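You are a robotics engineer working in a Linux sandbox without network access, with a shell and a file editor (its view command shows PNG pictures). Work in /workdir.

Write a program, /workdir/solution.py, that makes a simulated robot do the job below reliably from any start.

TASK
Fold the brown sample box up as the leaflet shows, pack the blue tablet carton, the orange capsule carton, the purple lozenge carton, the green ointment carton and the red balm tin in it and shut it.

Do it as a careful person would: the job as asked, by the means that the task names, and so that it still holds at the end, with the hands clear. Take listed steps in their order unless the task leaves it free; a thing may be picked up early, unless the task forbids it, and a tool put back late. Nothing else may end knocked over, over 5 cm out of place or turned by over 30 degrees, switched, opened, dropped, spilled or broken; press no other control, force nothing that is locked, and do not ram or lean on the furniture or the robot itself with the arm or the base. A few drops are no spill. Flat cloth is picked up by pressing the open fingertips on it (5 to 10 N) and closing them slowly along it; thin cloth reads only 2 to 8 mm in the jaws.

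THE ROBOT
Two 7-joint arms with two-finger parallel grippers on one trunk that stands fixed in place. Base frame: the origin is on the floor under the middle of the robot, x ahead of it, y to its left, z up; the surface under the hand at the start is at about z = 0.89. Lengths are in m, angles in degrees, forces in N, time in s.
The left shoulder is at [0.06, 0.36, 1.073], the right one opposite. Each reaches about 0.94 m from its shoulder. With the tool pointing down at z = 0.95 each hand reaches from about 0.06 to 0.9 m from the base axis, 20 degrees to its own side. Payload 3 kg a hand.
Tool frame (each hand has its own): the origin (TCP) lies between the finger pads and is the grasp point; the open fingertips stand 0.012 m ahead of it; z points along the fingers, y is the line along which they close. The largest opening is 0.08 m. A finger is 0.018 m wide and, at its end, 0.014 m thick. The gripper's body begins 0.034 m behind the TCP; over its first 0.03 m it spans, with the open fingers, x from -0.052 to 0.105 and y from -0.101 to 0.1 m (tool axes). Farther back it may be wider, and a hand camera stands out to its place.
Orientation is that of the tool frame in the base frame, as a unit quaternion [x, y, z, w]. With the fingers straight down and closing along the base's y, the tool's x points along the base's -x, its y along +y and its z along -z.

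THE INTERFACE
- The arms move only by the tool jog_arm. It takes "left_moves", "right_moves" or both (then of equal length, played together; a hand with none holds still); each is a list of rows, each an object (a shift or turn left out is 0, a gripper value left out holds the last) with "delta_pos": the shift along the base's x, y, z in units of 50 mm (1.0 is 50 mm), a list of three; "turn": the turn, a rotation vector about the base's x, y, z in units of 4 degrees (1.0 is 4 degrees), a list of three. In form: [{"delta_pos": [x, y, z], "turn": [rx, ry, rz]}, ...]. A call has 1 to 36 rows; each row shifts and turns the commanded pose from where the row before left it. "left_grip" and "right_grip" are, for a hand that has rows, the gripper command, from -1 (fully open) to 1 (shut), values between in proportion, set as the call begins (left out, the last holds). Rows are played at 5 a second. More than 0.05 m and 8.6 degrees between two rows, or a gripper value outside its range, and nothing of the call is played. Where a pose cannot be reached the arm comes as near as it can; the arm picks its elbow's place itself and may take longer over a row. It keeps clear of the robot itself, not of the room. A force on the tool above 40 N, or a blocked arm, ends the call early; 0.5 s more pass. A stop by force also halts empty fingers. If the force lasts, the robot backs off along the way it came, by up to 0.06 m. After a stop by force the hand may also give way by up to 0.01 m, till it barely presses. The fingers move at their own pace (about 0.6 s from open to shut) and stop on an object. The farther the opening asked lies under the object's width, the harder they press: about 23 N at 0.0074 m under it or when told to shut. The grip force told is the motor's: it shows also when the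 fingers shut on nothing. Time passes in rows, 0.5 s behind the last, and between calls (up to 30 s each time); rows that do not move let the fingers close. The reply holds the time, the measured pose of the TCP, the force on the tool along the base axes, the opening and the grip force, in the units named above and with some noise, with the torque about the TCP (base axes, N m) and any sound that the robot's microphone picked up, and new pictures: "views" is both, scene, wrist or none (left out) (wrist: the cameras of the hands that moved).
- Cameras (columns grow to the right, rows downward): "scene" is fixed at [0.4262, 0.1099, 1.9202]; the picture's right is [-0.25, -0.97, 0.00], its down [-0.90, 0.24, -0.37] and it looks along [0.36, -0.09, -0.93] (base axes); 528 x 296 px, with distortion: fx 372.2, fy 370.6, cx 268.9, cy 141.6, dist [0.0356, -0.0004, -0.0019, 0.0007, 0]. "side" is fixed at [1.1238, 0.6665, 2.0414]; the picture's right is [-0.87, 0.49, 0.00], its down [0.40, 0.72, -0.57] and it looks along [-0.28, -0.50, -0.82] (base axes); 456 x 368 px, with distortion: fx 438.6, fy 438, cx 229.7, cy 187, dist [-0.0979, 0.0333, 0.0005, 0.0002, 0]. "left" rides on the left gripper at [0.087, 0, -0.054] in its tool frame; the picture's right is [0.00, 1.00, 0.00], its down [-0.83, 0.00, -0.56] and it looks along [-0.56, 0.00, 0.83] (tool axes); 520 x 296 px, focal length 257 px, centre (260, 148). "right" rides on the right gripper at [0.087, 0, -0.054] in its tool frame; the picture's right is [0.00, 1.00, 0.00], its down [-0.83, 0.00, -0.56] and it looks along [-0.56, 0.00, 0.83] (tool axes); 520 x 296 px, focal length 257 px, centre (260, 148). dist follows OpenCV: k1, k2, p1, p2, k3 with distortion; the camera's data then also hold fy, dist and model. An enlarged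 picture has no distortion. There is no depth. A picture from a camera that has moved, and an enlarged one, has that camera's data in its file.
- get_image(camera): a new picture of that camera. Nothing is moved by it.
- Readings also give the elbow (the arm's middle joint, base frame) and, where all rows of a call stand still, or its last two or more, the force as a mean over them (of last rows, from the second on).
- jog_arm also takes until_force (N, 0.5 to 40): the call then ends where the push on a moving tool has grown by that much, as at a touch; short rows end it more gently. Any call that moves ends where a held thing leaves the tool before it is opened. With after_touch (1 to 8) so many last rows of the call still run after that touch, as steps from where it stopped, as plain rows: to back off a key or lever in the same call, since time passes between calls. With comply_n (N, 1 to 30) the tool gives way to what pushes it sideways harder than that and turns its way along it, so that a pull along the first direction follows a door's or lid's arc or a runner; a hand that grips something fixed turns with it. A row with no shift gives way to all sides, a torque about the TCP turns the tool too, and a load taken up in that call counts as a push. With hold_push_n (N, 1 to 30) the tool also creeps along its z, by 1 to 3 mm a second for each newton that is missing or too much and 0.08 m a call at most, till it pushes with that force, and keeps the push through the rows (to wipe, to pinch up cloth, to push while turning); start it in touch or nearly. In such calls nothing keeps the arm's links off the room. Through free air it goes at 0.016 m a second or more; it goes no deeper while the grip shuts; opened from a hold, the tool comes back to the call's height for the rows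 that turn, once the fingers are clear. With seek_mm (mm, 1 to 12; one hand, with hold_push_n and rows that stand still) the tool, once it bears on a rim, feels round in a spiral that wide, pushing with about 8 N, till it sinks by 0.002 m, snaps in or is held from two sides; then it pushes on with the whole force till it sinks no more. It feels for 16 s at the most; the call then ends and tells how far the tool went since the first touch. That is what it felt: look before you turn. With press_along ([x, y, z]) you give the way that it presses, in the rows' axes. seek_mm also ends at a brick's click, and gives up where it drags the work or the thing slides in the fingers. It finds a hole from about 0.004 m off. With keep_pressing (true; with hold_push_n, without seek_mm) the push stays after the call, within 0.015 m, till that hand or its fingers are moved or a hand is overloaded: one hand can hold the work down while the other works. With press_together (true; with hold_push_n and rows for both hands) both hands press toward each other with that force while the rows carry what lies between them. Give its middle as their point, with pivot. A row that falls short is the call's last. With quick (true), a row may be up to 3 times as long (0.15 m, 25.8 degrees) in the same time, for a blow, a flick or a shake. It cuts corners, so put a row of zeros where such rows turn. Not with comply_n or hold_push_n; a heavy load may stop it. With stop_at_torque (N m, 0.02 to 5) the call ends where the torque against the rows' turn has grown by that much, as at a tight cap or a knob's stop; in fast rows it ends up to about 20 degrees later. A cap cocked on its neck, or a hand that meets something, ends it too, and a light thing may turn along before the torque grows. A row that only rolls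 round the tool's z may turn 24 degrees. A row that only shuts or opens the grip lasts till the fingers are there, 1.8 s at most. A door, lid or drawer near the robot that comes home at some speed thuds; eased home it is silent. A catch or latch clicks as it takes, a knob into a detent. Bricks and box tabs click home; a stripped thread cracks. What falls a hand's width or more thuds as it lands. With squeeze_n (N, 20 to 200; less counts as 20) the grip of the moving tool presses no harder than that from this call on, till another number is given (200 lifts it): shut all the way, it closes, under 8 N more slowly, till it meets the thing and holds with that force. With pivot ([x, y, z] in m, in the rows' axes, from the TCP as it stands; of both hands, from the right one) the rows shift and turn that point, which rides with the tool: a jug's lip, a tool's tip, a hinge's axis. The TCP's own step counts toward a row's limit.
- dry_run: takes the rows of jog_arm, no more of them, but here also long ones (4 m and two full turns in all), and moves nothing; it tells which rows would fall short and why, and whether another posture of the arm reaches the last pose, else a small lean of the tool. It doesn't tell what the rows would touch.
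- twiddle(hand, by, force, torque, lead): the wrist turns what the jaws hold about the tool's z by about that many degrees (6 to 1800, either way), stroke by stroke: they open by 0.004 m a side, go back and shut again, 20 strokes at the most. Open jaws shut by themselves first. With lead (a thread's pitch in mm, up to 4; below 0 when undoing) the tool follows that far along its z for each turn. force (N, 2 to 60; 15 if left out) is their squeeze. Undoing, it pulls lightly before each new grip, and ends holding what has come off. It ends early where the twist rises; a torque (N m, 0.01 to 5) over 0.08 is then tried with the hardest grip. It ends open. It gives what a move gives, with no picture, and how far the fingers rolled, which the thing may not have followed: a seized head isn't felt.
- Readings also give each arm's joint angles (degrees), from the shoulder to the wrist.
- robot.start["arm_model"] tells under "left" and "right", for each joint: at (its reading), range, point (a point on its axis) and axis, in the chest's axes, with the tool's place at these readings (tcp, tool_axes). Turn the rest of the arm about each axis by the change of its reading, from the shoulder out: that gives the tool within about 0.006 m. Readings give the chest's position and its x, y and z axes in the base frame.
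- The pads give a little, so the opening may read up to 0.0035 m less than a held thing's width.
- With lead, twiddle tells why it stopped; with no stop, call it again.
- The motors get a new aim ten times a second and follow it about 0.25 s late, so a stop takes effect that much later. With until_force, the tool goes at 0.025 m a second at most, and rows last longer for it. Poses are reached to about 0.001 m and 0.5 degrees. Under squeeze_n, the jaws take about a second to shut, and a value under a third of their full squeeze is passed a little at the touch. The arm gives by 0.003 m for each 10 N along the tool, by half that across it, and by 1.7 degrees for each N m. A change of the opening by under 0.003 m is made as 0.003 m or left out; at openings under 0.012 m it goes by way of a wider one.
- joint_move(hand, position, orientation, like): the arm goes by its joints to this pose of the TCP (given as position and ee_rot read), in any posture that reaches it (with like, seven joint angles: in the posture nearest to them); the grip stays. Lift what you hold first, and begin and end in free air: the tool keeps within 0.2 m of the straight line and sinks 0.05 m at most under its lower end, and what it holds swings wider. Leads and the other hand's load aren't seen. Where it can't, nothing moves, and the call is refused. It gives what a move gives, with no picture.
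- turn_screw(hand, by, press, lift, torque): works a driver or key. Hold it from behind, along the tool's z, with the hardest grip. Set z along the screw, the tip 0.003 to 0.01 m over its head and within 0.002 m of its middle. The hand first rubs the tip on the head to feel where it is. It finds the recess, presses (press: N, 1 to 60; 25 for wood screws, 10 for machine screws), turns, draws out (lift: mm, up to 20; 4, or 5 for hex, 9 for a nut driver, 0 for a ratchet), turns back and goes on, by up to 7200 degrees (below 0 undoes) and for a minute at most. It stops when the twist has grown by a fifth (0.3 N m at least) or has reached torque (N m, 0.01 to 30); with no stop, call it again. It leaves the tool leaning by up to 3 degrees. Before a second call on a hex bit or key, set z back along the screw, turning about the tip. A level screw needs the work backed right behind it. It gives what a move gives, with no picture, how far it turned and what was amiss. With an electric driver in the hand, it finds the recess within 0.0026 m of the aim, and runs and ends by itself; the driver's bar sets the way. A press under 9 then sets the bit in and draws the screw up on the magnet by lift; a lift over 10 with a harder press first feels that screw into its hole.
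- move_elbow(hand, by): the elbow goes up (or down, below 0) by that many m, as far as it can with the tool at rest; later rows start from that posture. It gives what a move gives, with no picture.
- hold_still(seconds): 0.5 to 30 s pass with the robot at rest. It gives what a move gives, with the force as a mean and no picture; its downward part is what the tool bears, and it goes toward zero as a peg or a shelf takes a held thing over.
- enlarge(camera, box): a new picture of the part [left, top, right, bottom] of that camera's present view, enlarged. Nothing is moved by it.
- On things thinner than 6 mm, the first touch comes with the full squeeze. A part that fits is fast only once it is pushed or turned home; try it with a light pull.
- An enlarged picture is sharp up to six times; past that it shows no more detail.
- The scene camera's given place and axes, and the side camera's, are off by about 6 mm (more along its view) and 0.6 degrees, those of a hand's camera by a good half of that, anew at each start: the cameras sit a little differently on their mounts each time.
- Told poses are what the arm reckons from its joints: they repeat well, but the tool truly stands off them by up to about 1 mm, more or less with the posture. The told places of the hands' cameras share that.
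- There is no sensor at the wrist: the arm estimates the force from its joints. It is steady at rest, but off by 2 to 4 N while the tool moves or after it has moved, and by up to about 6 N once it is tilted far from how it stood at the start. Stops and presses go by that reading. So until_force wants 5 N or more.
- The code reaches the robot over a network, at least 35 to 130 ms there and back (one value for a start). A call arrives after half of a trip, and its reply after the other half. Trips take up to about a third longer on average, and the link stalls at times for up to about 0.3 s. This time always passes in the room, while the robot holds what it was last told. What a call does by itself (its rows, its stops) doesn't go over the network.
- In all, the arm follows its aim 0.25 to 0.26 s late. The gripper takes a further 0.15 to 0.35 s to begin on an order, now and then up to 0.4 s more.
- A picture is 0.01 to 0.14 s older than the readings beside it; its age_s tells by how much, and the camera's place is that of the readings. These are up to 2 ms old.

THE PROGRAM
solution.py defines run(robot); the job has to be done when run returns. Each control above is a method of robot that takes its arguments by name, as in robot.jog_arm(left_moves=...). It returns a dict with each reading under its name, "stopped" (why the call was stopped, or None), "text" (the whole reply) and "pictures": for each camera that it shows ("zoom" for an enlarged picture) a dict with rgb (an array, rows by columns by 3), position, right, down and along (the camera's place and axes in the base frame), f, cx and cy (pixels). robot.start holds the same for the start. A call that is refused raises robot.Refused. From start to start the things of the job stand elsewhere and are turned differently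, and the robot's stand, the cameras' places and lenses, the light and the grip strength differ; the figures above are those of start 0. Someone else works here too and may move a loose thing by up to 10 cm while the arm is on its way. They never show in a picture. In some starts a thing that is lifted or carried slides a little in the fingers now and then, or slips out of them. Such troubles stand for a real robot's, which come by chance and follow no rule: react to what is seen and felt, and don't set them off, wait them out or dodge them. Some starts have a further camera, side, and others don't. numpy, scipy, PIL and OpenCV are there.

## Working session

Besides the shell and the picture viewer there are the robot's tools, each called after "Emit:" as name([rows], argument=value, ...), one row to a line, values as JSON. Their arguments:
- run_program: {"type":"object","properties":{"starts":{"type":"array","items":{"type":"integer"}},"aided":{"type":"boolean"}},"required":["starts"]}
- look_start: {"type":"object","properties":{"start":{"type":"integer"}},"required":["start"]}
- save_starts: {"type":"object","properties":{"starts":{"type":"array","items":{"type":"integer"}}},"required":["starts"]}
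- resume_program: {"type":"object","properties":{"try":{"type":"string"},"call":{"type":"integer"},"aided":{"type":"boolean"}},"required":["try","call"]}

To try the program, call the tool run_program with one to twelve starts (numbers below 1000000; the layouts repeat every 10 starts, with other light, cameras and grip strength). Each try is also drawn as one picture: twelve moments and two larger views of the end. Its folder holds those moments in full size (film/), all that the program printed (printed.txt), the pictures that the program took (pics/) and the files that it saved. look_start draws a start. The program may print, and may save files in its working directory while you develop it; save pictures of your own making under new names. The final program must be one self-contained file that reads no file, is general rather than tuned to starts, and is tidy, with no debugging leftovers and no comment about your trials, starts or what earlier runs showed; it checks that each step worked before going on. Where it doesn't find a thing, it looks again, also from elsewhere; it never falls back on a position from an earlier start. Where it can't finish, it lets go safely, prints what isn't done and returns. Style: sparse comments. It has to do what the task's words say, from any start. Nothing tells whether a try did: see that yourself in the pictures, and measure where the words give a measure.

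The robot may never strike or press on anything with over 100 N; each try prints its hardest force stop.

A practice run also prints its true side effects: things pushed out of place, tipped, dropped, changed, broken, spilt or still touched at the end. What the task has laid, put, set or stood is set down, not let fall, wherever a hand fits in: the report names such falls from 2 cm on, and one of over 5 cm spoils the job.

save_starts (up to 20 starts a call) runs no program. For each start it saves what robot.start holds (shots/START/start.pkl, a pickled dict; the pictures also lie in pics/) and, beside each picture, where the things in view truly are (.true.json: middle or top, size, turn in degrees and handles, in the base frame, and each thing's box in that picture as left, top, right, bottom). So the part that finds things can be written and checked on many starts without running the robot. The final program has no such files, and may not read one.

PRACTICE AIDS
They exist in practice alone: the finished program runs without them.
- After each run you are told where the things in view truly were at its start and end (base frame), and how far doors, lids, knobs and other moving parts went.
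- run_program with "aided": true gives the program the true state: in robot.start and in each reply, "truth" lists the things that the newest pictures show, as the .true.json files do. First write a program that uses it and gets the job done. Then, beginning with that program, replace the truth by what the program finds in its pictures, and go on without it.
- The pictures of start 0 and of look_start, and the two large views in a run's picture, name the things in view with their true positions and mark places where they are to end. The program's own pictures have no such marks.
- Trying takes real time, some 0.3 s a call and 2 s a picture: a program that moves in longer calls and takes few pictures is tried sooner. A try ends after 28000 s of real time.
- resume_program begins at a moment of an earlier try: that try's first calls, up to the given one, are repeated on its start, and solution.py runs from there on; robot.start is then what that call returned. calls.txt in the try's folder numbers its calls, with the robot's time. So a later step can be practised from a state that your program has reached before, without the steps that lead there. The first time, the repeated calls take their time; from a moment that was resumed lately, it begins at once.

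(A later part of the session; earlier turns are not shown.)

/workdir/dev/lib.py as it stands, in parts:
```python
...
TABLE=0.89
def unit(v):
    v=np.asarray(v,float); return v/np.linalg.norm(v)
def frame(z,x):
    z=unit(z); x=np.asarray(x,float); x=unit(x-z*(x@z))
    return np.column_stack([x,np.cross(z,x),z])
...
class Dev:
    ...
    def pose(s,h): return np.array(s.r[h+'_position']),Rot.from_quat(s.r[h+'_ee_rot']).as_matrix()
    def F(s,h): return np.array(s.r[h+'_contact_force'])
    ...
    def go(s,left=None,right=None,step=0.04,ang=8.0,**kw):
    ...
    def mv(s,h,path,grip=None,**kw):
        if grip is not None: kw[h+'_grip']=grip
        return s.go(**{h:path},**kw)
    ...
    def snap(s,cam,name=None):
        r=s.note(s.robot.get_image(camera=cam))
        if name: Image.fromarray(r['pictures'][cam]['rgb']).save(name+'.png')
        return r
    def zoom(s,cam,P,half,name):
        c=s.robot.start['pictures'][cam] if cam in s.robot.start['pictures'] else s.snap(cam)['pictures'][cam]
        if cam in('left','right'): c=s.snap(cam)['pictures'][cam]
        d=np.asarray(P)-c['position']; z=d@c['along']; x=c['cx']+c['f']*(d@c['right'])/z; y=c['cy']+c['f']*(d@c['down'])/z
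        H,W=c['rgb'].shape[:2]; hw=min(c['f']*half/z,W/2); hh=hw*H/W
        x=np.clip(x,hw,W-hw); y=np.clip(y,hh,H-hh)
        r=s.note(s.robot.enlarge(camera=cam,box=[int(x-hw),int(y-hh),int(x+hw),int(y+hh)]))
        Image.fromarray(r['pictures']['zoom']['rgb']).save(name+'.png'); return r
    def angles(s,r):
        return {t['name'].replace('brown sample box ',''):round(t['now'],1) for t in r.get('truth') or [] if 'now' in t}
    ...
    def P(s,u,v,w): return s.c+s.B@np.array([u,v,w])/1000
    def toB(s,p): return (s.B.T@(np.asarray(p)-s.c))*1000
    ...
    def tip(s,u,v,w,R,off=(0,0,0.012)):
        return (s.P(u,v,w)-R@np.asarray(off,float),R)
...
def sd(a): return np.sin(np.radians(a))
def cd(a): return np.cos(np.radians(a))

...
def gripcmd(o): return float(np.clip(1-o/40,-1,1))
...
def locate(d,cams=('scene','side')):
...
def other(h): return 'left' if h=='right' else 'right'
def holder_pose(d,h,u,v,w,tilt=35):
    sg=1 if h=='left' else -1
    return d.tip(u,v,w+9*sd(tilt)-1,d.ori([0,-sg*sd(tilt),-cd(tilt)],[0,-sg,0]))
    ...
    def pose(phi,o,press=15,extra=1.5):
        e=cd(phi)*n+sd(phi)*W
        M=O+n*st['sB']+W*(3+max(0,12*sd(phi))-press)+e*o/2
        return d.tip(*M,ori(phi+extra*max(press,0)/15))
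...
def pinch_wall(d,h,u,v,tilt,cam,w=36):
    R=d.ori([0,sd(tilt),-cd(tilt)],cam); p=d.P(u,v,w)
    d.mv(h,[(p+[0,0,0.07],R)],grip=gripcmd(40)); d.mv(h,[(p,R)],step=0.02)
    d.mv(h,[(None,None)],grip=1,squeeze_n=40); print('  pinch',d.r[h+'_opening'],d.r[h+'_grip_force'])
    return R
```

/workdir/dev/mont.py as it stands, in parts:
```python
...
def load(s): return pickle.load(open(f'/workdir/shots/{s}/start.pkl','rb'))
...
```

```bash
cd /workdir; ls; echo ------; cat dev/lib.py; echo -----; cat dev/e5.py; cat dev/mk.sh dev/pr.sh dev/sheet.py
```

```text
dev
pics
runs
shots
solution.py
start0
view
------
import numpy as np, json, pickle
from PIL import Image
from scipy.spatial.transform import Rotation as Rot
np.set_printoptions(suppress=True, precision=4, linewidth=200)
TABLE=0.89
def unit(v):
    v=np.asarray(v,float); return v/np.linalg.norm(v)
def frame(z,x):
    z=unit(z); x=np.asarray(x,float); x=unit(x-z*(x@z))
    return np.column_stack([x,np.cross(z,x),z])
def rot(axis,deg): return Rot.from_rotvec(unit(axis)*np.radians(deg)).as_matrix()
class Dev:
    def __init__(s,robot):
        s.robot=robot; s.r=robot.start; s.T={}; s.n=0; s.note(s.r); s.cmd={h:s.pose(h) for h in('left','right')}
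    def note(s,r):
        for t in r.get('truth') or []: s.T[t['name'].replace('brown sample box ','')]=t
        if 'left_position' in r: s.r=r
        return r
    def pose(s,h): return np.array(s.r[h+'_position']),Rot.from_quat(s.r[h+'_ee_rot']).as_matrix()
    def F(s,h): return np.array(s.r[h+'_contact_force'])
    def rows(s,h,path,step=0.04,ang=8.0):
        p,R=s.cmd[h]; out=[]
        for q,Q in path:
            q=p if q is None else np.asarray(q,float); Q=R if Q is None else Q
            w=Rot.from_matrix(Q@R.T).as_rotvec(degrees=True)
            n=int(max(1,np.ceil(np.linalg.norm(q-p)/step),np.ceil(np.linalg.norm(w)/ang)))
            out+=[{'delta_pos':((q-p)/n/0.05).tolist(),'turn':(w/n/4).tolist()}]*n
            p,R=q,Q
        return out
    def go(s,left=None,right=None,step=0.04,ang=8.0,**kw):
        rw={h:s.rows(h,p,step,ang) for h,p in (('left',left),('right',right)) if p}
        n=max(map(len,rw.values()))
        for h in rw: rw[h]=rw[h]+[{'delta_pos':[0,0,0]}]*(n-len(rw[h]))
        for i in range(0,n,36):
            r=s.note(s.robot.jog_arm(**{h+'_moves':v[i:i+36] for h,v in rw.items()},**kw))
            if r['stopped']:
                print('  stopped:',r['stopped'][:110])
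                for h in rw: s.cmd[h]=s.pose(h)
                if 'as was asked' not in r['stopped']: s.fb('STOP'); raise SystemError('stop')
                break
            for h,v in rw.items():
                p,R=s.cmd[h]
                for w in v[i:i+36]:
                    p=p+np.array(w['delta_pos'])*0.05; R=Rot.from_rotvec(np.array(w.get('turn',[0,0,0]))*4,degrees=True).as_matrix()@R
                s.cmd[h]=(p,R)
        return r
    def mv(s,h,path,grip=None,**kw):
        if grip is not None: kw[h+'_grip']=grip
        return s.go(**{h:path},**kw)
    def show(s,tag=''):
        print(tag,'t=%.1f'%s.r['clock'],*[f"{h[0].upper()} p={np.array(s.r[h+'_position'])} F={s.F(h)} o={s.r[h+'_opening']}" for h in('left','right')])
    def snap(s,cam,name=None):
        r=s.note(s.robot.get_image(camera=cam))
        if name: Image.fromarray(r['pictures'][cam]['rgb']).save(name+'.png')
        return r
    def zoom(s,cam,P,half,name):
        c=s.robot.start['pictures'][cam] if cam in s.robot.start['pictures'] else s.snap(cam)['pictures'][cam]
        if cam in('left','right'): c=s.snap(cam)['pictures'][cam]
        d=np.asarray(P)-c['position']; z=d@c['along']; x=c['cx']+c['f']*(d@c['right'])/z; y=c['cy']+c['f']*(d@c['down'])/z
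        H,W=c['rgb'].shape[:2]; hw=min(c['f']*half/z,W/2); hh=hw*H/W
        x=np.clip(x,hw,W-hw); y=np.clip(y,hh,H-hh)
        r=s.note(s.robot.enlarge(camera=cam,box=[int(x-hw),int(y-hh),int(x+hw),int(y+hh)]))
        Image.fromarray(r['pictures']['zoom']['rgb']).save(name+'.png'); return r
    def angles(s,r):
        return {t['name'].replace('brown sample box ',''):round(t['now'],1) for t in r.get('truth') or [] if 'now' in t}
    def boxframe(s):
        b=s.T['brown sample box']; s.c=np.array([*b['centre'][:2],TABLE]); s.B=rot([0,0,1],b['yaw']); print('box',b['centre'],b['yaw'],b['tilt'])
    def P(s,u,v,w): return s.c+s.B@np.array([u,v,w])/1000
    def toB(s,p): return (s.B.T@(np.asarray(p)-s.c))*1000
    def ori(s,z,x): return s.B@frame(z,x)
    def tip(s,u,v,w,R,off=(0,0,0.012)):
        return (s.P(u,v,w)-R@np.asarray(off,float),R)
    def look(s,tag,cams=('side',),P=None,half=0.2):
        out={}
        for c in cams:
            r=s.zoom(c,s.P(0,0,20) if P is None else P,half,f'{s.n:02d}{tag}_{c}'); out.update(s.angles(r))
        s.n+=1; print(tag,{k:v for k,v in out.items() if abs(v)>0.4},s.T['brown sample box']['centre'],s.T['brown sample box']['yaw'])
    def fb(s,tag=''):
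        print(tag,'t=%.1f'%s.r['clock'],*[f"{h[0].upper()} p={s.toB(s.r[h+'_position']).round(1)} F={(s.B.T@s.F(h)).round(1)} o={s.r[h+'_opening']}" for h in('left','right')])
def sd(a): return np.sin(np.radians(a))
def cd(a): return np.cos(np.radians(a))

def arc(c,r,a0,a1,n):
    return [(c[0]+r*cd(a),c[1]+r*sd(a)) for a in np.linspace(a0,a1,n+1)[1:]]
def gripcmd(o): return float(np.clip(1-o/40,-1,1))
def truth(d,cam='scene'):
    r=d.snap(cam); return {k:v for k,v in d.angles(r).items() if abs(v)>0.6}
PIV={'left front ear':(-120.5,-70.5),'inner wall':(0,-128),'wall top':(0,-121),'lid flap':(0,259),'left lid wing':(-92,190),'front wall':(0,-74),'lid':(0,121),'left side':(-96.5,0),'back wall':(0,74),'right lid wing':(92,190),'right side':(96.5,0)}
def locate(d,cams=('scene','side')):
    ang={};T={}
    for c in cams:
        r=d.snap(c); ang.update(d.angles(r)); T.update({t['name'].replace('brown sample box ',''):t for t in r['truth']})
    b=T['brown sample box']; c=np.array(b['centre'][:2]); A=[(0,0)];Q=[c]
    flat=lambda *ks: all(abs(ang.get(k,0))<4 for k in ks)
    for k,ok in (('front wall',1),('back wall',1),('left side',1),('right side',1),('lid',flat('back wall')),('wall top',flat('front wall')),('lid flap',flat('back wall','lid')),('left lid wing',flat('back wall','lid')),('right lid wing',flat('back wall','lid'))):
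        if k in T and ok: A.append(PIV[k]);Q.append(T[k]['pivot'][:2])
    A=np.array(A)/1000;Q=np.array(Q);a=A-A.mean(0);q=Q-Q.mean(0)
    yaw=np.degrees(np.arctan2((a[:,0]*q[:,1]-a[:,1]*q[:,0]).sum(),(a*q).sum())) if len(A)>2 else b['yaw']
    yaw=np.clip(yaw,b['yaw']-.5,b['yaw']+.5)
    d.B=rot([0,0,1],yaw); d.c=np.array([*(Q.mean(0)-d.B[:2,:2]@A.mean(0)),TABLE])
    print('BOX',d.c[:2],'%.1f'%yaw,'tilt',b['tilt'],{k:v for k,v in ang.items() if abs(v)>1.5}); d.ang=ang
    return ang
W=np.array([0,0,1.])
def other(h): return 'left' if h=='right' else 'right'
def holder_pose(d,h,u,v,w,tilt=35):
    sg=1 if h=='left' else -1
    return d.tip(u,v,w+9*sd(tilt)-1,d.ori([0,-sg*sd(tilt),-cd(tilt)],[0,-sg,0]))
def crease(d,h,O,n,cam,L,final,hold,watch=None):
    O=np.array([*O,0.]);n=np.array([*n,0.]);cam=np.array([*cam,0.]); st={'sB':L+5-80}; g=other(h)
    def ori(a): return d.ori(-cd(a)*W+sd(a)*n,cam)
    def pose(phi,o,press=15,extra=1.5):
        e=cd(phi)*n+sd(phi)*W
        M=O+n*st['sB']+W*(3+max(0,12*sd(phi))-press)+e*o/2
        return d.tip(*M,ori(phi+extra*max(press,0)/15))
    def toe(s,w,phi,o):
        e=cd(phi)*n+sd(phi)*W
        return d.tip(*(O+n*s+W*w-e*o/2),ori(phi))
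    def log(t):
        R=d.B.T@d.pose(h)[1]
        print('  ',t,'o %.1f gf %.0f'%(d.r[h+'_opening']*1e3,d.r[h+'_grip_force']),'phi %.1f'%np.degrees(np.arcsin(R[:,2]@n)),'F',(d.B.T@d.F(h)).round(0),(d.B.T@d.F(g)).round(0),watch() if watch else '')
    def corner(th): return np.array([L*cd(th)+1.5*sd(th),1.5+L*sd(th)-1.5*cd(th)])
    def geo(th,hh):
        phi=0
        for _ in range(12):
            e=corner(th)-[st['sB'],3+max(0,12*sd(phi))]; r=np.linalg.norm(e); phi=np.degrees(np.arctan2(e[1],e[0])-np.arcsin(hh/r))
        return phi,r*np.cos(np.arcsin(hh/r))
    d.go(**{h:[pose(-1.8,80,-70)],g:[holder_pose(d,g,*hold,70)],h+'_grip':-1,g+'_grip':1})
    d.go(**{h:[pose(-1.8,80,-6)],g:[holder_pose(d,g,*hold,12)]},step=0.02)
    d.mv(h,[pose(-1.8,80)],step=0.005)
    d.mv(h,[(None,None)],grip=gripcmd(60),squeeze_n=20); log('sq')
    o=d.r[h+'_opening']*1e3+1
    e=(d.toB(d.pose(h)[0])-O)@n+o/2-L; print('   edge off %.1f'%e); O=O+n*e; st['sB']=L-o
    d.mv(h,[pose(*geo(th,0.3)) for th in range(5,51,5)],grip=gripcmd(geo(50,0.3)[1]-5)); log('s1')
    d.mv(g,[holder_pose(d,g,*hold,3-13)],step=0.006)
    phi=geo(50,0.3)[0]
    d.mv(h,[pose(phi,66,4),pose(phi,66,-4)],step=0.006)
    d.mv(h,[pose(phi,72,-4)]*2,grip=-1)
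    d.mv(h,[toe(L+9,30,10,80),toe(L+6,3,-4,80)]); log('open')
    hh=L*sd(19)-2
    path=[]
    for th in range(20,91,7):
        c=corner(th); path.append(toe(c[0]-4*cd(th)-1,c[1]-hh-1*sd(th),min(0,-4+(th-20)/7),80))
    d.mv(h,path[:5],step=0.005); log('s2a')
    d.mv(h,path[5:],step=0.006); log('s2b')
    def wall(th,r=L-10,down=0): return (d.P(*(O+n*r*cd(th)+W*(1.5+r*sd(th)-down))),ori(th-90))
    d.mv(h,[toe(10,L-20,0,80)],step=0.006); 
    d.mv(h,[(toe(10,L-20,0,50)[0],None)],grip=gripcmd(45),step=0.008)
    d.mv(h,[wall(85)],grip=gripcmd(20),step=0.008); log('pre')
    d.mv(h,[(None,None)],grip=1,squeeze_n=50); log('pinch')
    d.mv(g,[holder_pose(d,g,*hold,60)],step=0.02)
    d.mv(h,[wall(th,down=4) for th in np.linspace(90,final,6)]); log('set')
    d.mv(h,[wall(th,down=1) for th in np.linspace(final,final-30,5)]); log('back')
    d.mv(h,[(None,None)],grip=gripcmd(30)); d.mv(h,[wall(final-30,L+60)],step=0.02)
def pinch_wall(d,h,u,v,tilt,cam,w=36):
    R=d.ori([0,sd(tilt),-cd(tilt)],cam); p=d.P(u,v,w)
    d.mv(h,[(p+[0,0,0.07],R)],grip=gripcmd(40)); d.mv(h,[(p,R)],step=0.02)
    d.mv(h,[(None,None)],grip=1,squeeze_n=40); print('  pinch',d.r[h+'_opening'],d.r[h+'_grip_force'])
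    return R
-----
def run(robot):
    d=Dev(robot); locate(d)
    wt=lambda k,c: (lambda: d.angles(d.snap(c)).get(k))
    crease(d,'right',(-96.5,-20),(-1,0),(0,-1),47,119,(0,115),wt('left side','right'))
    locate(d)
    R=pinch_wall(d,'right',-96.5,-10,0,(0,-1,0))
    rel=d.B.T@(d.cmd['right'][0]-d.c); R=d.B.T@R
    d.B=np.eye(3); d.c=np.array([0.64,0.03,TABLE])
    d.mv('right',[(d.c+rel,R)],step=0.01,ang=2)
    d.mv('right',[(None,None)],grip=gripcmd(40)); d.mv('right',[(d.c+rel+[0,0,0.08],R)])
    locate(d)
    crease(d,'right',(96.5,-20),(1,0),(0,-1),47,119,(0,115),wt('right side','right'))
    d.go(left=[([0.55,0.3,1.12],frame([0,-.5,-1],[0,-1,0]))],right=[([0.55,-0.3,1.12],frame([0,.5,-1],[0,1,0]))])
    locate(d); d.zoom('scene',d.P(0,50,0),0.3,'01')
#!/bin/bash
cat /workdir/dev/lib.py /workdir/dev/$1 > /workdir/solution.py
#!/bin/bash
cd /workdir; date +%H:%M; r=$(ls -d runs/* | tail -1); head -${1:-200} $r/printed.txt | cut -c1-220
import sys,glob
from PIL import Image,ImageDraw
run=sorted(glob.glob('/workdir/runs/*'))[-1] if sys.argv[1]=='last' else '/workdir/runs/'+sys.argv[1]
cols=int(sys.argv[2]); fs=[f for a in sys.argv[3:] for f in sorted(glob.glob(f'{run}/{a}.png'))]
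ims=[Image.open(f) for f in fs]
W=max(i.size[0] for i in ims);H=max(i.size[1] for i in ims)
M=Image.new('RGB',(W*cols,H*((len(ims)+cols-1)//cols)))
for k,(i,f) in enumerate(zip(ims,fs)):
    i=i.convert('RGB');ImageDraw.Draw(i).text((3,3),f.split('/')[-1][:-4],fill=(255,0,0)); M.paste(i,((k%cols)*W,(k//cols)*H))
M.save('/workdir/view/s.png');print(run,M.size)
```

View /workdir/runs/002_start9/blank_zoom.png

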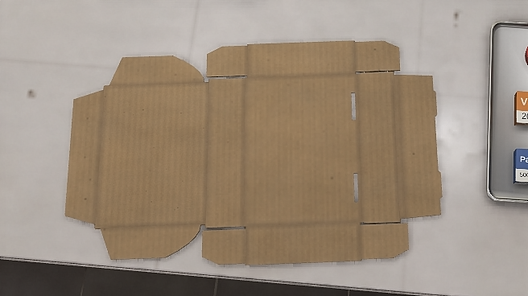

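View /workdir/start0/pics/000_scene.png

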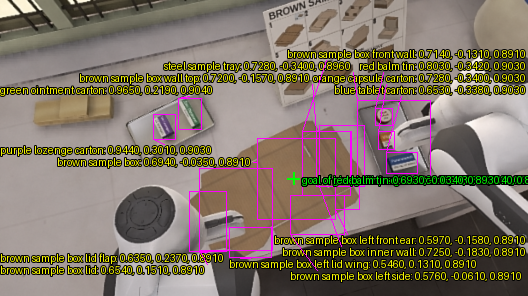

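```bash
cd /workdir; ls runs runs/002_start9 runs/003* view; cat shots/0/pics/000_scene.true.json | head -c 6000
```

```text
runs:
002_start9
003_start9
004_start8
005_start9
006_start9
007_start9
008_start8
009_start9
010_start4
011_start4
012_start4
013_start9

runs/002_start9:
blank_zoom.png
calls.txt
film
film.png
leaf0_zoom.png
leaf1_zoom.png
leaf2_zoom.png
leaf3_zoom.png
leaf_zoom.png
mv_left.png
mv_right.png
mv_scene.png
pics
printed.txt
solution.py

runs/003_start9:
a.png
az.png
b.png
bz.png
c.png
calls.txt
cz.png
film
film.png
pics
printed.txt
solution.py

view:
blank.png
f.png
leaf.png
m_scene.png
s.png
{"time_s": 0.0, "things": [{"name": "brown sample box", "centre": [0.694, -0.035, 0.891], "size": [0.193, 0.148, 0.003], "yaw": 12.0, "tilt": 0, "foot_top_z": [0.89, 0.893], "box": [257, 138, 335, 219]}, {"name": "blue tablet carton", "centre": [0.653, -0.338, 0.903], "size": [0.072, 0.042, 0.019], "yaw": -91.0, "tilt": 0, "foot_top_z": [0.894, 0.913], "box": [386, 152, 417, 173]}, {"name": "brown sample box inside", "top": [0.693, -0.034, 0.893], "size": [0.166, 0.111], "yaw": 12.0}, {"name": "orange capsule carton", "centre": [0.728, -0.34, 0.903], "size": [0.072, 0.042, 0.019], "yaw": -91.0, "tilt": 0, "foot_top_z": [0.894, 0.913], "box": [378, 131, 394, 149]}, {"name": "purple lozenge carton", "centre": [0.944, 0.301, 0.903], "size": [0.066, 0.038, 0.018], "yaw": -166.0, "tilt": 0, "foot_top_z": [0.894, 0.912], "box": [153, 114, 175, 139]}, {"name": "green ointment carton", "centre": [0.965, 0.219, 0.904], "size": [0.095, 0.027, 0.02], "yaw": -166.0, "tilt": 0, "foot_top_z": [0.894, 0.914], "box": [178, 98, 201, 129]}, {"name": "red balm tin", "centre": [0.803, -0.342, 0.903], "size": [0.047, 0.047, 0.019], "yaw": -91.0, "tilt": 0, "foot_top_z": [0.894, 0.913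], "box": [375, 108, 392, 125]}, {"name": "steel sample tray", "centre": [0.728, -0.34, 0.896], "size": [0.14, 0.24, 0.012], "yaw": -91.0, "tilt": 0, "foot_top_z": [0.89, 0.902], "box": [357, 100, 430, 182]}, {"name": "brown sample box left front ear", "centre": [0.597, -0.158, 0.891], "handles": [[0.611, -0.179, 0.891]], "moves": "turns", "axis": [-0.98, -0.21, 0.0], "pivot": [0.59, -0.13, 0.891], "now": -0.0, "shut_open": [90.0, 0.0], "box": [335, 186, 359, 209]}, {"name": "brown sample box inner wall", "centre": [0.725, -0.183, 0.891], "handles": [[0.728, -0.198, 0.891]], "moves": "turns", "axis": [-0.98, -0.21, 0.0], "pivot": [0.72, -0.161, 0.891], "now": -0.0, "shut_open": [90.0, 0.0], "box": [319, 125, 364, 186]}, {"name": "brown sample box wall top", "centre": [0.72, -0.157, 0.891], "moves": "turns", "axis": [-0.98, -0.21, 0.0], "pivot": [0.719, -0.154, 0.891], "now": -0.0, "shut_open": [90.0, 0.0], "box": [316, 131, 351, 186]}, {"name": "brown sample box lid flap", "centre": [0.635, 0.237, 0.891], "handles": [[0.633, 0.248, 0.891]], "moves": "turns", "axis": [0.98, 0.21, 0.0], "pivot": [0.639, 0.218, 0.891], "now": 0.0, "shut_open": [90.0, 0.0], "box": [189, 191, 226, 251]}, {"name": "brown sample box left lid wing", "centre": [0.546, 0.131, 0.891], "handles": [[0.531, 0.138, 0.891]], "moves": "turns", "axis": [-0.21, 0.98, 0.0], "pivot": [0.564, 0.131, 0.891], "now": 0.0, "shut_open": [90.0, 0.0], "box": [229, 227, 271, 257]}, {"name": "brown sample box front wall", "centre": [0.714, -0.131, 0.891], "moves": "turns", "axis": [-0.98, -0.21, 0.0], "pivot": [0.709, -0.108, 0.891], "now": -0.0, "shut_open": [90.0, 0.0], "box": [302, 131, 350, 195]}, {"name": "brown sample box lid", "centre": [0.654, 0.151, 0.891], "moves": "turns", "axis": [0.98, 0.21, 0.0], "pivot":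 [0.668, 0.083, 0.891], "now": -0.0, "shut_open": [90.0, 0.0], "box": [199, 168, 272, 250]}, {"name": "brown sample box left side", "centre": [0.576, -0.061, 0.891], "moves": "turns", "axis": [-0.21, 0.98, 0.0], "pivot": [0.599, -0.056, 0.891], "now": 0.0, "shut_open": [90.0, 0.0], "box": [290, 195, 344, 234]}]}
```

View /workdir/view/leaf.png

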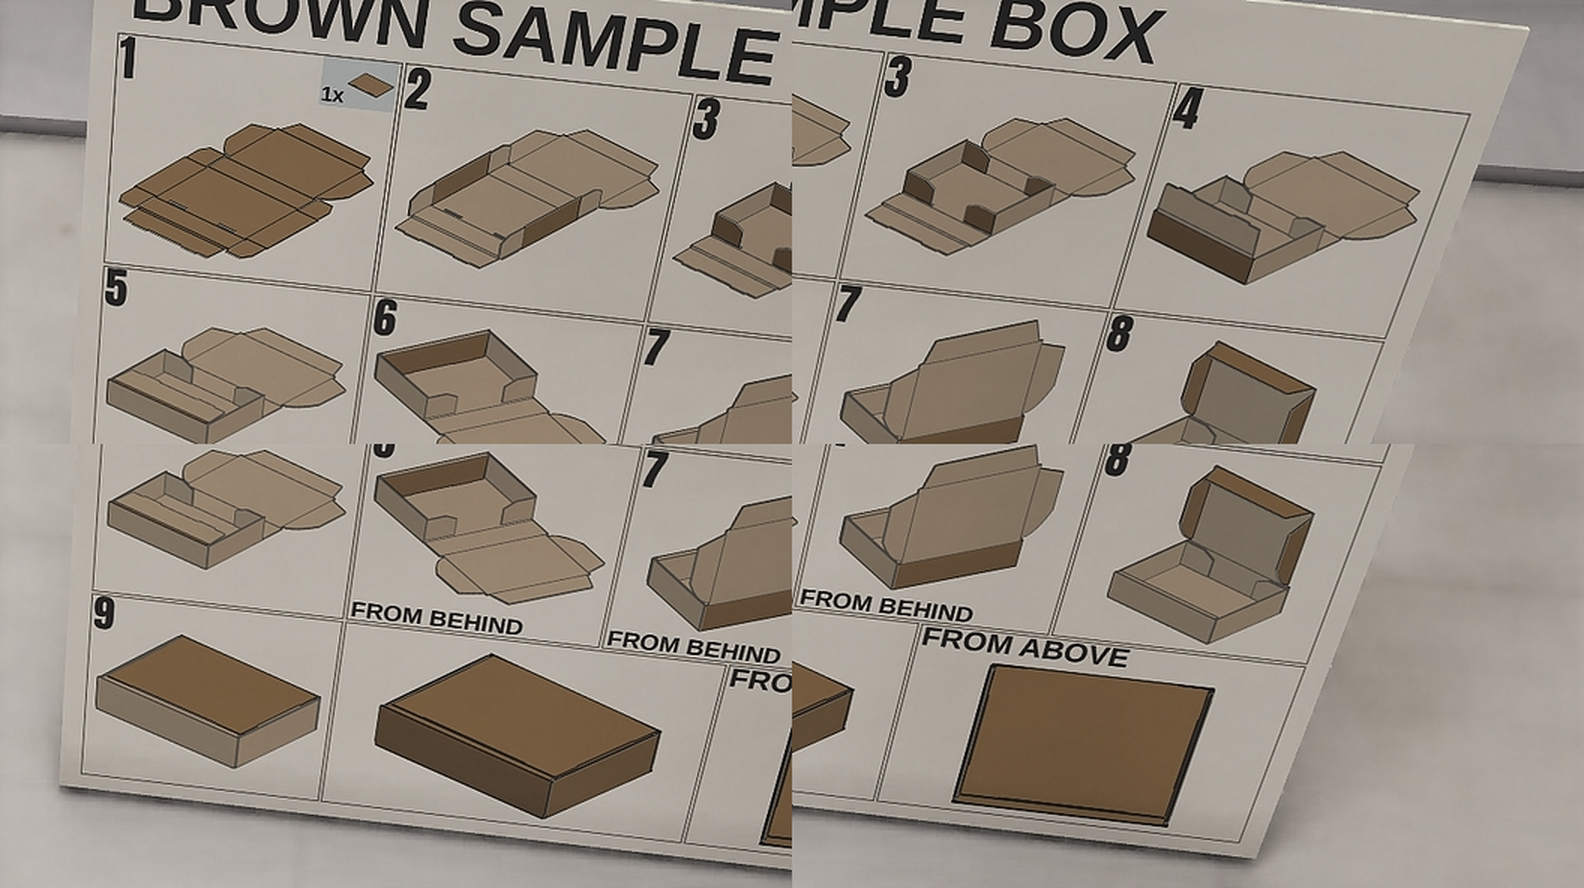

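```bash
cd /workdir; cat dev/kin.py; cat runs/012_start4/printed.txt | cut -c1-200; ls runs/012_start4/film
```

```text
import numpy as np,pickle
from scipy.spatial.transform import Rotation as Rot
M=pickle.load(open('/workdir/shots/0/start.pkl','rb'))['arm_model']; CH=np.array([0,0,1.073])
def fk(h,q):
    m=M[h];R=np.eye(3);t=np.zeros(3);P=[];A=[]
    for i in range(7):
        p=R@m['point'][i]+t;a=R@m['axis'][i];a/=np.linalg.norm(a);P.append(p+CH);A.append(a)
        Q=Rot.from_rotvec(a*np.radians(q[i]-m['at'][i])).as_matrix();R=Q@R;t=Q@(t-p)+p
    return R@m['tcp']+t+CH,R@np.array(m['tool_axes']).T,np.array(P),np.array(A)
def ik(h,p,R,q=None,it=80):
    q=np.array(M[h]['at'] if q is None else q,float);rg=np.array(M[h]['range'])
    for _ in range(it):
        x,X,P,A=fk(h,q);e=np.r_[p-x,0.2*Rot.from_matrix(R@X.T).as_rotvec()]
        if np.linalg.norm(e)<2e-4:break
        J=np.vstack([np.cross(A,x-P).T,0.2*A.T]);dq=J.T@np.linalg.solve(J@J.T+1e-4*np.eye(6),e)
        dq*=min(1,0.2/np.abs(dq).max());q=np.clip(q+np.degrees(dq),rg[:,0],rg[:,1])
    return q,np.linalg.norm(e)
def frame(z,x):
    z=np.array(z,float);z/=np.linalg.norm(z);x=np.array(x,float);x-=z*(x@z);x/=np.linalg.norm(x);return np.column_stack([x,np.cross(z,x),z])
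def chk(h,p,R,q0=None):
    q=np.array(M[h]['at'] if q0 is None else q0,float);x,X,_,_=fk(h,q);w=Rot.from_matrix(R@X.T).as_rotvec()
    for f in np.linspace(0,1,9)[1:]: q,e=ik(h,x+(np.array(p)-x)*f,Rot.from_rotvec(w*f).as_matrix()@X,q)
    P=fk(h,q)[2];return q.round(0),round(e*1000,1),round(np.linalg.norm(P[4]-P[0]),3)
if __name__=='__main__':
    for h,p,x in (('right',[0.745,0.01,0.904],[0,-1,0]),('right',[0.745,-0.02,0.904],[0,-1,0]),('left',[0.745,0.05,0.904],[0,1,0]),('left',[0.745,0.22,0.904],[0,1,0])):
        print(h,p,chk(h,p,frame([0,0,-1],x)))
BOX [ 0.7136 -0.0267] 10.6 tilt 0 {}
  stopped: stopped in row 1 (right hand): the force on the tool passed its limit at 40 N (the readings are from after the
   sq o 72.0 gf 0 phi -1.9 F [-1.  1.  3.] [ 0.  1. -0.] 0.2
   edge off -2.0
   s1 o 58.0 gf 0 phi 25.8 F [-3. -2. 24.] [-0. -1.  0.] 0.1
   open o 79.9 gf 0 phi -3.9 F [ 1. -1.  1.] [-1.  0. 25.] 0.1
   s2a o 79.9 gf 0 phi 0.0 F [1. 0. 0.] [-0.  1. 24.] 1.1
   s2b o 79.9 gf 0 phi 0.0 F [0. 1. 1.] [ 0. -1. 24.] 1.1
   pre o 20.0 gf 0 phi -4.8 F [-0.  1.  1.] [ 0.  1. 24.] 1.1
   pinch o 0.0 gf 35 phi -4.9 F [-0.  1.  1.] [ 0.  1. 25.] 1.1
   set o 0.0 gf 34 phi 29.4 F [1. 1. 0.] [-0. -1. -2.] 1.1
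   back o 0.0 gf 35 phi -0.8 F [ 1. -0. -0.] [-0. -1. -0.] 1.1
BOX [ 0.7199 -0.0238] 11.8 tilt 0 {}
  pinch 0.0 25.8
BOX [ 0.7198 -0.0238] 11.9 tilt 0 {}
  stopped: stopped in row 6 (left hand): the force on the tool passed its limit at 61 N (the readings are from after the 
  stopped: stopped in row 3 (left hand): the force on the tool passed its limit at 56 N (the readings are from after the 
   sq o 60.1 gf 0 phi 0.5 F [ 0. -1. -0.] [ 0. -1. -0.] 0.1
   edge off -45.3
   s1 o 48.2 gf 0 phi 32.8 F [ 1. -1.  1.] [ 0.  0. -1.] 0.1
   open o 79.9 gf 0 phi -3.3 F [-1. -2.  1.] [ 3.  4. 23.] 0.1
   s2a o 79.9 gf 0 phi 0.4 F [-2. -0. -1.] [ 2.  5. 23.] 0.1
   s2b o 79.9 gf 0 phi 0.4 F [ 0.  0. -1.] [ 2.  4. 23.] None
   pre o 32.1 gf 0 phi -4.3 F [-1.  0.  0.] [ 2.  4. 23.] 0.1
   pinch o 0.0 gf 35 phi -4.4 F [-0. -0.  1.] [ 2.  4. 23.] 0.1
   set o 0.0 gf 34 phi 29.6 F [ 1. -1.  2.] [-0. -0.  0.] 0.1
   back o 0.0 gf 35 phi -0.4 F [0. 1. 1.] [ 0. -1.  0.] 0.1
BOX [ 0.7186 -0.0244] 12.0 tilt 0 {}
00_0s.png
01_7s.png
02_12s.png
03_25s.png
04_35s.png
05_42s.png
06_52s.png
07_57s.png
08_70s.png
09_80s.png
10_89s.png
11_89s.png
```

```bash
cd /workdir; for r in 009_start9 010_start4 011_start4; do echo == $r; head -32 runs/$r/printed.txt | cut -c1-170; done; python3 -c "
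import pickle
M=pickle.load(open('shots/0/start.pkl','rb'))['arm_model']
import numpy as np
np.set_printoptions(suppress=True,precision=3)
for h in M:
    if isinstance(M[h],dict): print(h,np.array(M[h]['range']).tolist()); print(np.array(M[h]['point']))
"
```

```text
== 009_start9
box [0.676, 0.005, 0.891] 7.0 0
press t=6.1 L p=[-106.2   -0.3   13.7] F=[-6.6  6.8 27.5] o=0.0796 R p=[-101.  -151.8   61.6] F=[ 2.3 -1.4  0.2] o=0.0799
   side 0.0 [0.677, 0.005, 0.891] gf 0.1 tq [0.35, 0.01, 0.16] phi -1.5
sq t=12.7 L p=[-105.6   -1.5   13.6] F=[-3.5  4.1 26.1] o=0.0745 R p=[-100.9 -151.8   61.5] F=[ 2.2 -1.5  0.7] o=0.0799
   side 0.1 [0.676, 0.004, 0.891] gf 17.8 tq [0.38, -0.12, -0.02] phi -1.6
th10 o=76.6 t=14.6 L p=[-104.7   -1.5   16.9] F=[-5.   1.3 22.4] o=0.0741 R p=[-100.9 -151.9   61.4] F=[ 2.3 -1.6  0.4] o=0.0799
   side 7.8 [0.676, 0.004, 0.891] gf 19.6 tq [0.46, -0.79, 0.06] phi 3.0
th20 o=75.5 t=16.6 L p=[-102.6   -1.5   20.6] F=[-5.6  2.5 21.3] o=0.0731 R p=[-100.9 -152.    61.5] F=[ 2.2 -1.6  0.6] o=0.0799
   side 16.7 [0.676, 0.004, 0.891] gf 19.6 tq [0.23, -0.66, 0.02] phi 8.2
th30 o=73.5 t=18.4 L p=[-99.9  -1.7  24.8] F=[-9.2  2.3 26.7] o=0.0714 R p=[-101.  -151.9   61.5] F=[ 1.8 -1.5  1.1] o=0.0799
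   side 27.3 [0.677, 0.004, 0.891] gf 18.5 tq [0.16, -0.96, -0.2] phi 14.1
th45 o=69.3 t=20.5 L p=[-95.4  -2.   31.2] F=[-9.4  3.3 27.7] o=0.0646 R p=[-101.1 -151.8   61.6] F=[ 1.7 -1.6  1.1] o=0.0799
   side 43.1 [0.677, 0.003, 0.891] gf 17.2 tq [0.07, -0.22, -0.16] phi 23.0
th55 o=65.6 t=22.4 L p=[-91.4  -2.   33.7] F=[-8.1  2.7 29.3] o=0.0615 R p=[-101.  -151.9   61.6] F=[ 1.5 -1.5  1. ] o=0.0799
   side 53.0 [0.677, 0.003, 0.891] gf 12.0 tq [0.4, 0.0, -0.24] phi 28.7
   side 23.5 [0.69, 0.005, 0.892] gf 0.0 tq [0.23, 0.19, -0.29] phi 29.9
== 010_start4
BOX [ 0.7136 -0.0267] 10.6 tilt 0 {}
   press o 79.7 gf 0.2 phi -1.6 F [-8. -3. 28.] 0.0
   sq o 74.1 gf 17.7 phi -1.6 F [-8. -4. 28.] 0.0
   edge off 0.9
   s1 o 64.0 gf 14.7 phi 25.9 F [-9. -0. 30.] 48.9
   open o 79.8 gf 0.0 phi -0.7 F [-1.  4. 15.] 20.1
  stopped: stopped in row 4 (right hand): the force on the tool passed its limit at 40 N (the readings are from after the
   s2 45 (11 67) o 67.3 gf 0.2 phi 4.5 F [-0. -1.  0.] 20.4
   s2 70 (24 57) o 55.2 gf 3.7 phi 24.8 F [-12.  -0.  26.] 44.3
  stopped: stopped in row 2 (right hand): the force on the tool passed its limit at 40 N (the readings are from after the
   s2 95 (32 42) o 61.6 gf 0.3 phi 30.1 F [-1.  0.  3.] 22.4
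  stopped: stopped in row 2 (right hand): the force on the tool passed its limit at 54 N (the readings are from after the
   s3 (22) o 44.0 gf 0.1 phi 30.3 F [-0.  2.  4.] 22.4
   rel o 60.1 gf 0.1 phi 29.7 F [ 4.  3. 12.] 22.4
BOX [ 0.7414 -0.0191] 11.2 tilt 0 {'left side': 22.4}
  pinch 0.0 21.3
BOX [ 0.7413 -0.0191] 11.2 tilt 0 {'left side': 22.4}
   press o 79.9 gf 0.1 phi -9.6 F [-1.  0.  1.] 0.3
   sq o 60.1 gf 0.1 phi -9.6 F [-1.  0.  0.] 0.3
   edge off -66.6
   s1 o 48.2 gf 0.0 phi 23.0 F [-1.  2. -0.] 0.3
   open o 79.9 gf 0.0 phi -8.6 F [-0. -1.  1.] 0.3
   s2 45 (14 54) o 51.8 gf 0.0 phi 5.9 F [-0. -1.  0.] 0.3
   s2 70 (30 45) o 43.3 gf 0.1 phi 21.9 F [-0.  2. -1.] 0.3
   s2 95 (43 34) o 32.3 gf 0.2 phi 22.1 F [-0.  1. -1.] 0.3
   s3 (10) o 10.6 gf 0.0 phi 21.6 F [-0.  2.  1.] 0.3
   rel o 60.1 gf 0.0 phi 21.6 F [-1.  2. -1.] 0.3
BOX [ 0.7414 -0.019 ] 11.2 tilt 0 {'left side': 22.4}
== 011_start4
BOX [ 0.7136 -0.0267] 10.6 tilt 0 {}
   press o 79.1 gf 0.0 phi -1.6 F [-9. -3. 28.] [-0.2 -0.1  0. ] [-106.9    0.5   13.8] 0.0
   sq o 73.4 gf 16.9 phi -1.6 F [-7. -1. 28.] [-0.2 -0.2  0. ] [-106.8    0.8   13.8] 0.0
   edge off 0.5
   s1 o 64.3 gf 13.7 phi 25.3 F [-6. -1. 26.] [-0.1 -0.2  0.2] [-91.3   1.2  32.7] 48.1
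   open o 79.9 gf 0.0 phi -0.6 F [ 0.  2. 14.] [-0.2 -0.6 -0.2] [-106.     1.4   14.5] 19.8
   s2 25 (1 71) o 69.6 gf 0.8 phi 0.6 F [-1.  3. 14.] [-0.1 -0.4 -0.1] [-101.9    0.8   15.4] 20.0
   s2 35 (6 69) o 67.5 gf 3.7 phi 5.8 F [-4.  0. 14.] [-0.1 -0.4  0. ] [-100.2    1.2   19. ] 28.7
   s2 45 (12 66) o 65.1 gf 3.6 phi 10.9 F [-4.  1. 15.] [-0.1 -0.4 -0.1] [-97.9   0.9  22.4] 38.1
   s2 55 (17 63) o 61.5 gf 1.5 phi 16.3 F [-8. -1. 15.] [-0.2 -0.6 -0.2] [-95.    1.1  25.9] 47.4
   s2 65 (22 59) o 55.9 gf 0.1 phi 21.4 F [-8.  1. 14.] [-0.1 -0.5 -0.1] [-91.7   1.1  28.2] 49.1
   s2 75 (27 54) o 52.5 gf 2.8 phi 27.0 F [-7. -0. 18.] [-0.3 -0.3  0. ] [-87.6   0.8  30.9] 57.5
   s2 85 (28 48) o 45.9 gf 1.1 phi 28.3 F [-7. -1. 18.] [-0.1 -0.3  0.3] [-84.6   1.   30. ] 44.9
   s2 95 (33 42) o 39.6 gf 0.7 phi 30.1 F [-7. -1. 19.] [-0.3  0.1  0.1] [-81.2   1.3  29.1] 37.8
  stopped: stopped in row 2 (right hand): the force on the tool passed its limit at 40 N (the readings are from after the
   s3 (21) o 35.4 gf 0.1 phi 30.1 F [-1.  1.  2.] [-0.1 -0.   0. ] [-78.6   1.6  29.4] 27.9
   rel o 59.9 gf 0.1 phi 29.3 F [ 4.  2. 10.] [-0.2 -0.4 -0.1] [-85.8   0.5  34.1] 27.9
left [[-164.0, 164.0], [-99.0, 99.0], [-164.0, 164.0], [6.0, 174.0], [-164.0, 164.0], [-33.0, 179.0], [-209.0, 119.0]]
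[[ 0.06   0.36   0.   ]
 [ 0.06   0.36   0.   ]
 [-0.004  0.369  0.309]
 [ 0.074  0.349  0.326]
 [ 0.454  0.251  0.34 ]
 [ 0.454  0.251  0.34 ]
 [ 0.54   0.23   0.233]]
right [[-164.0, 164.0], [-99.0, 99.0], [-164.0, 164.0], [6.0, 174.0], [-164.0, 164.0], [-33.0, 179.0], [-209.0, 119.0]]
[[ 0.06  -0.36   0.   ]
 [ 0.06  -0.36   0.   ]
 [ 0.065 -0.36   0.316]
 [ 0.147 -0.35   0.315]
 [ 0.537 -0.306  0.306]
 [ 0.537 -0.306  0.306]
 [ 0.625 -0.296  0.2  ]]
```

```bash
cd /workdir; cat >> dev/lib.py <<'EOF'
def press(d,g,u,v,depth=15,tilt=35):
    p,R=holder_pose(d,g,u,v,3-depth,tilt); sh=np.array([0.06,0.36 if g=='left' else -0.36,0]); r=p-sh; r[2]=0
    return p-unit(r)*0.15*depth/1000,R
def fold(d,h,O,n,cam,L,final,hold,watch=None,bite=4,tilt=35):
    O=np.array([*O,0.]);n=np.array([*n,0.]);cam=np.array([*cam,0.]); g=other(h)
    def ori(a): return d.ori(-cd(a)*W+sd(a)*n,cam)
    def toe(s,w,phi=-2.5,o=80):
        e=cd(phi)*n+sd(phi)*W
        return d.tip(*(O+n*s+W*w-e*o/2),ori(phi))
    def log(t):
        print('  ',t,'toe',((d.toB(d.pose(h)[0])-O)@n+40).round(1),(d.toB(d.pose(h)[0])[2]-12-1.7).round(1),'F',(d.B.T@d.F(h)).round(0),(d.B.T@d.F(g)).round(0),watch() if watch else '')
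    d.go(**{h:[toe(L+8,70)],g:[holder_pose(d,g,*hold,70,tilt)],h+'_grip':-1,g+'_grip':1})
    d.go(**{h:[toe(L+8,8)],g:[holder_pose(d,g,*hold,10,tilt)]},step=0.02)
    d.go(**{h:[toe(L+8,2),toe(L+8,-1),toe(L+8,-1),toe(L+8,-1)],g:[press(d,g,*hold,15,tilt)]},step=0.006); log('down')
    d.mv(h,[toe(L-bite,-1)],step=0.003); log('bite')
    d.mv(h,[toe(L*cd(t)-bite,L*sd(t)-1) for t in range(5,26,5)]); log('25')
    d.mv(h,[toe(L*cd(t)-bite,L*sd(t)-1) for t in range(30,51,5)]); log('50')
    H=L*0.68
    d.mv(h,[toe(L*cd(70)-bite,H),toe(-bite+1.5,H)],step=0.005); log('90')
    s=(H-1.5)/np.tan(np.radians(final))+1.5/sd(final)-bite
    d.mv(h,[toe(s,H)],step=0.005); log('final')
    d.mv(h,[toe(12,H),toe(12,L+25)],step=0.012); log('off')
    d.mv(g,[holder_pose(d,g,*hold,70,tilt)],step=0.02)
EOF
cat > dev/e7.py <<'EOF'
def run(robot):
    d=Dev(robot); locate(d)
    wt=lambda k,c: (lambda: d.angles(d.snap(c)).get(k))
    fold(d,'right',(-96.5,-30),(-1,0),(0,-1),47,118,(0,100),wt('left side','right'))
    locate(d)
    R=pinch_wall(d,'right',-96.5,-10,0,(0,-1,0))
    rel=d.B.T@(d.cmd['right'][0]-d.c); R=d.B.T@R
    d.B=np.eye(3); d.c=np.array([0.635,0.05,TABLE])
    d.mv('left',[([0.55,0.3,1.12],None)])
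    d.mv('right',[(d.c+rel,R)],step=0.01,ang=2)
    d.mv('right',[(None,None)],grip=gripcmd(40)); d.mv('right',[(d.c+rel+[0,0,0.08],R)])
    locate(d)
    fold(d,'right',(96.5,-30),(1,0),(0,-1),47,118,(0,100),wt('right side','right'))
    d.go(left=[([0.55,0.3,1.12],frame([0,-.5,-1],[0,-1,0]))],right=[([0.55,-0.3,1.12],frame([0,.5,-1],[0,1,0]))])
    locate(d); d.zoom('scene',d.P(0,50,0),0.3,'01')
EOF
dev/mk.sh e7.py
```

```text
(no output)
```

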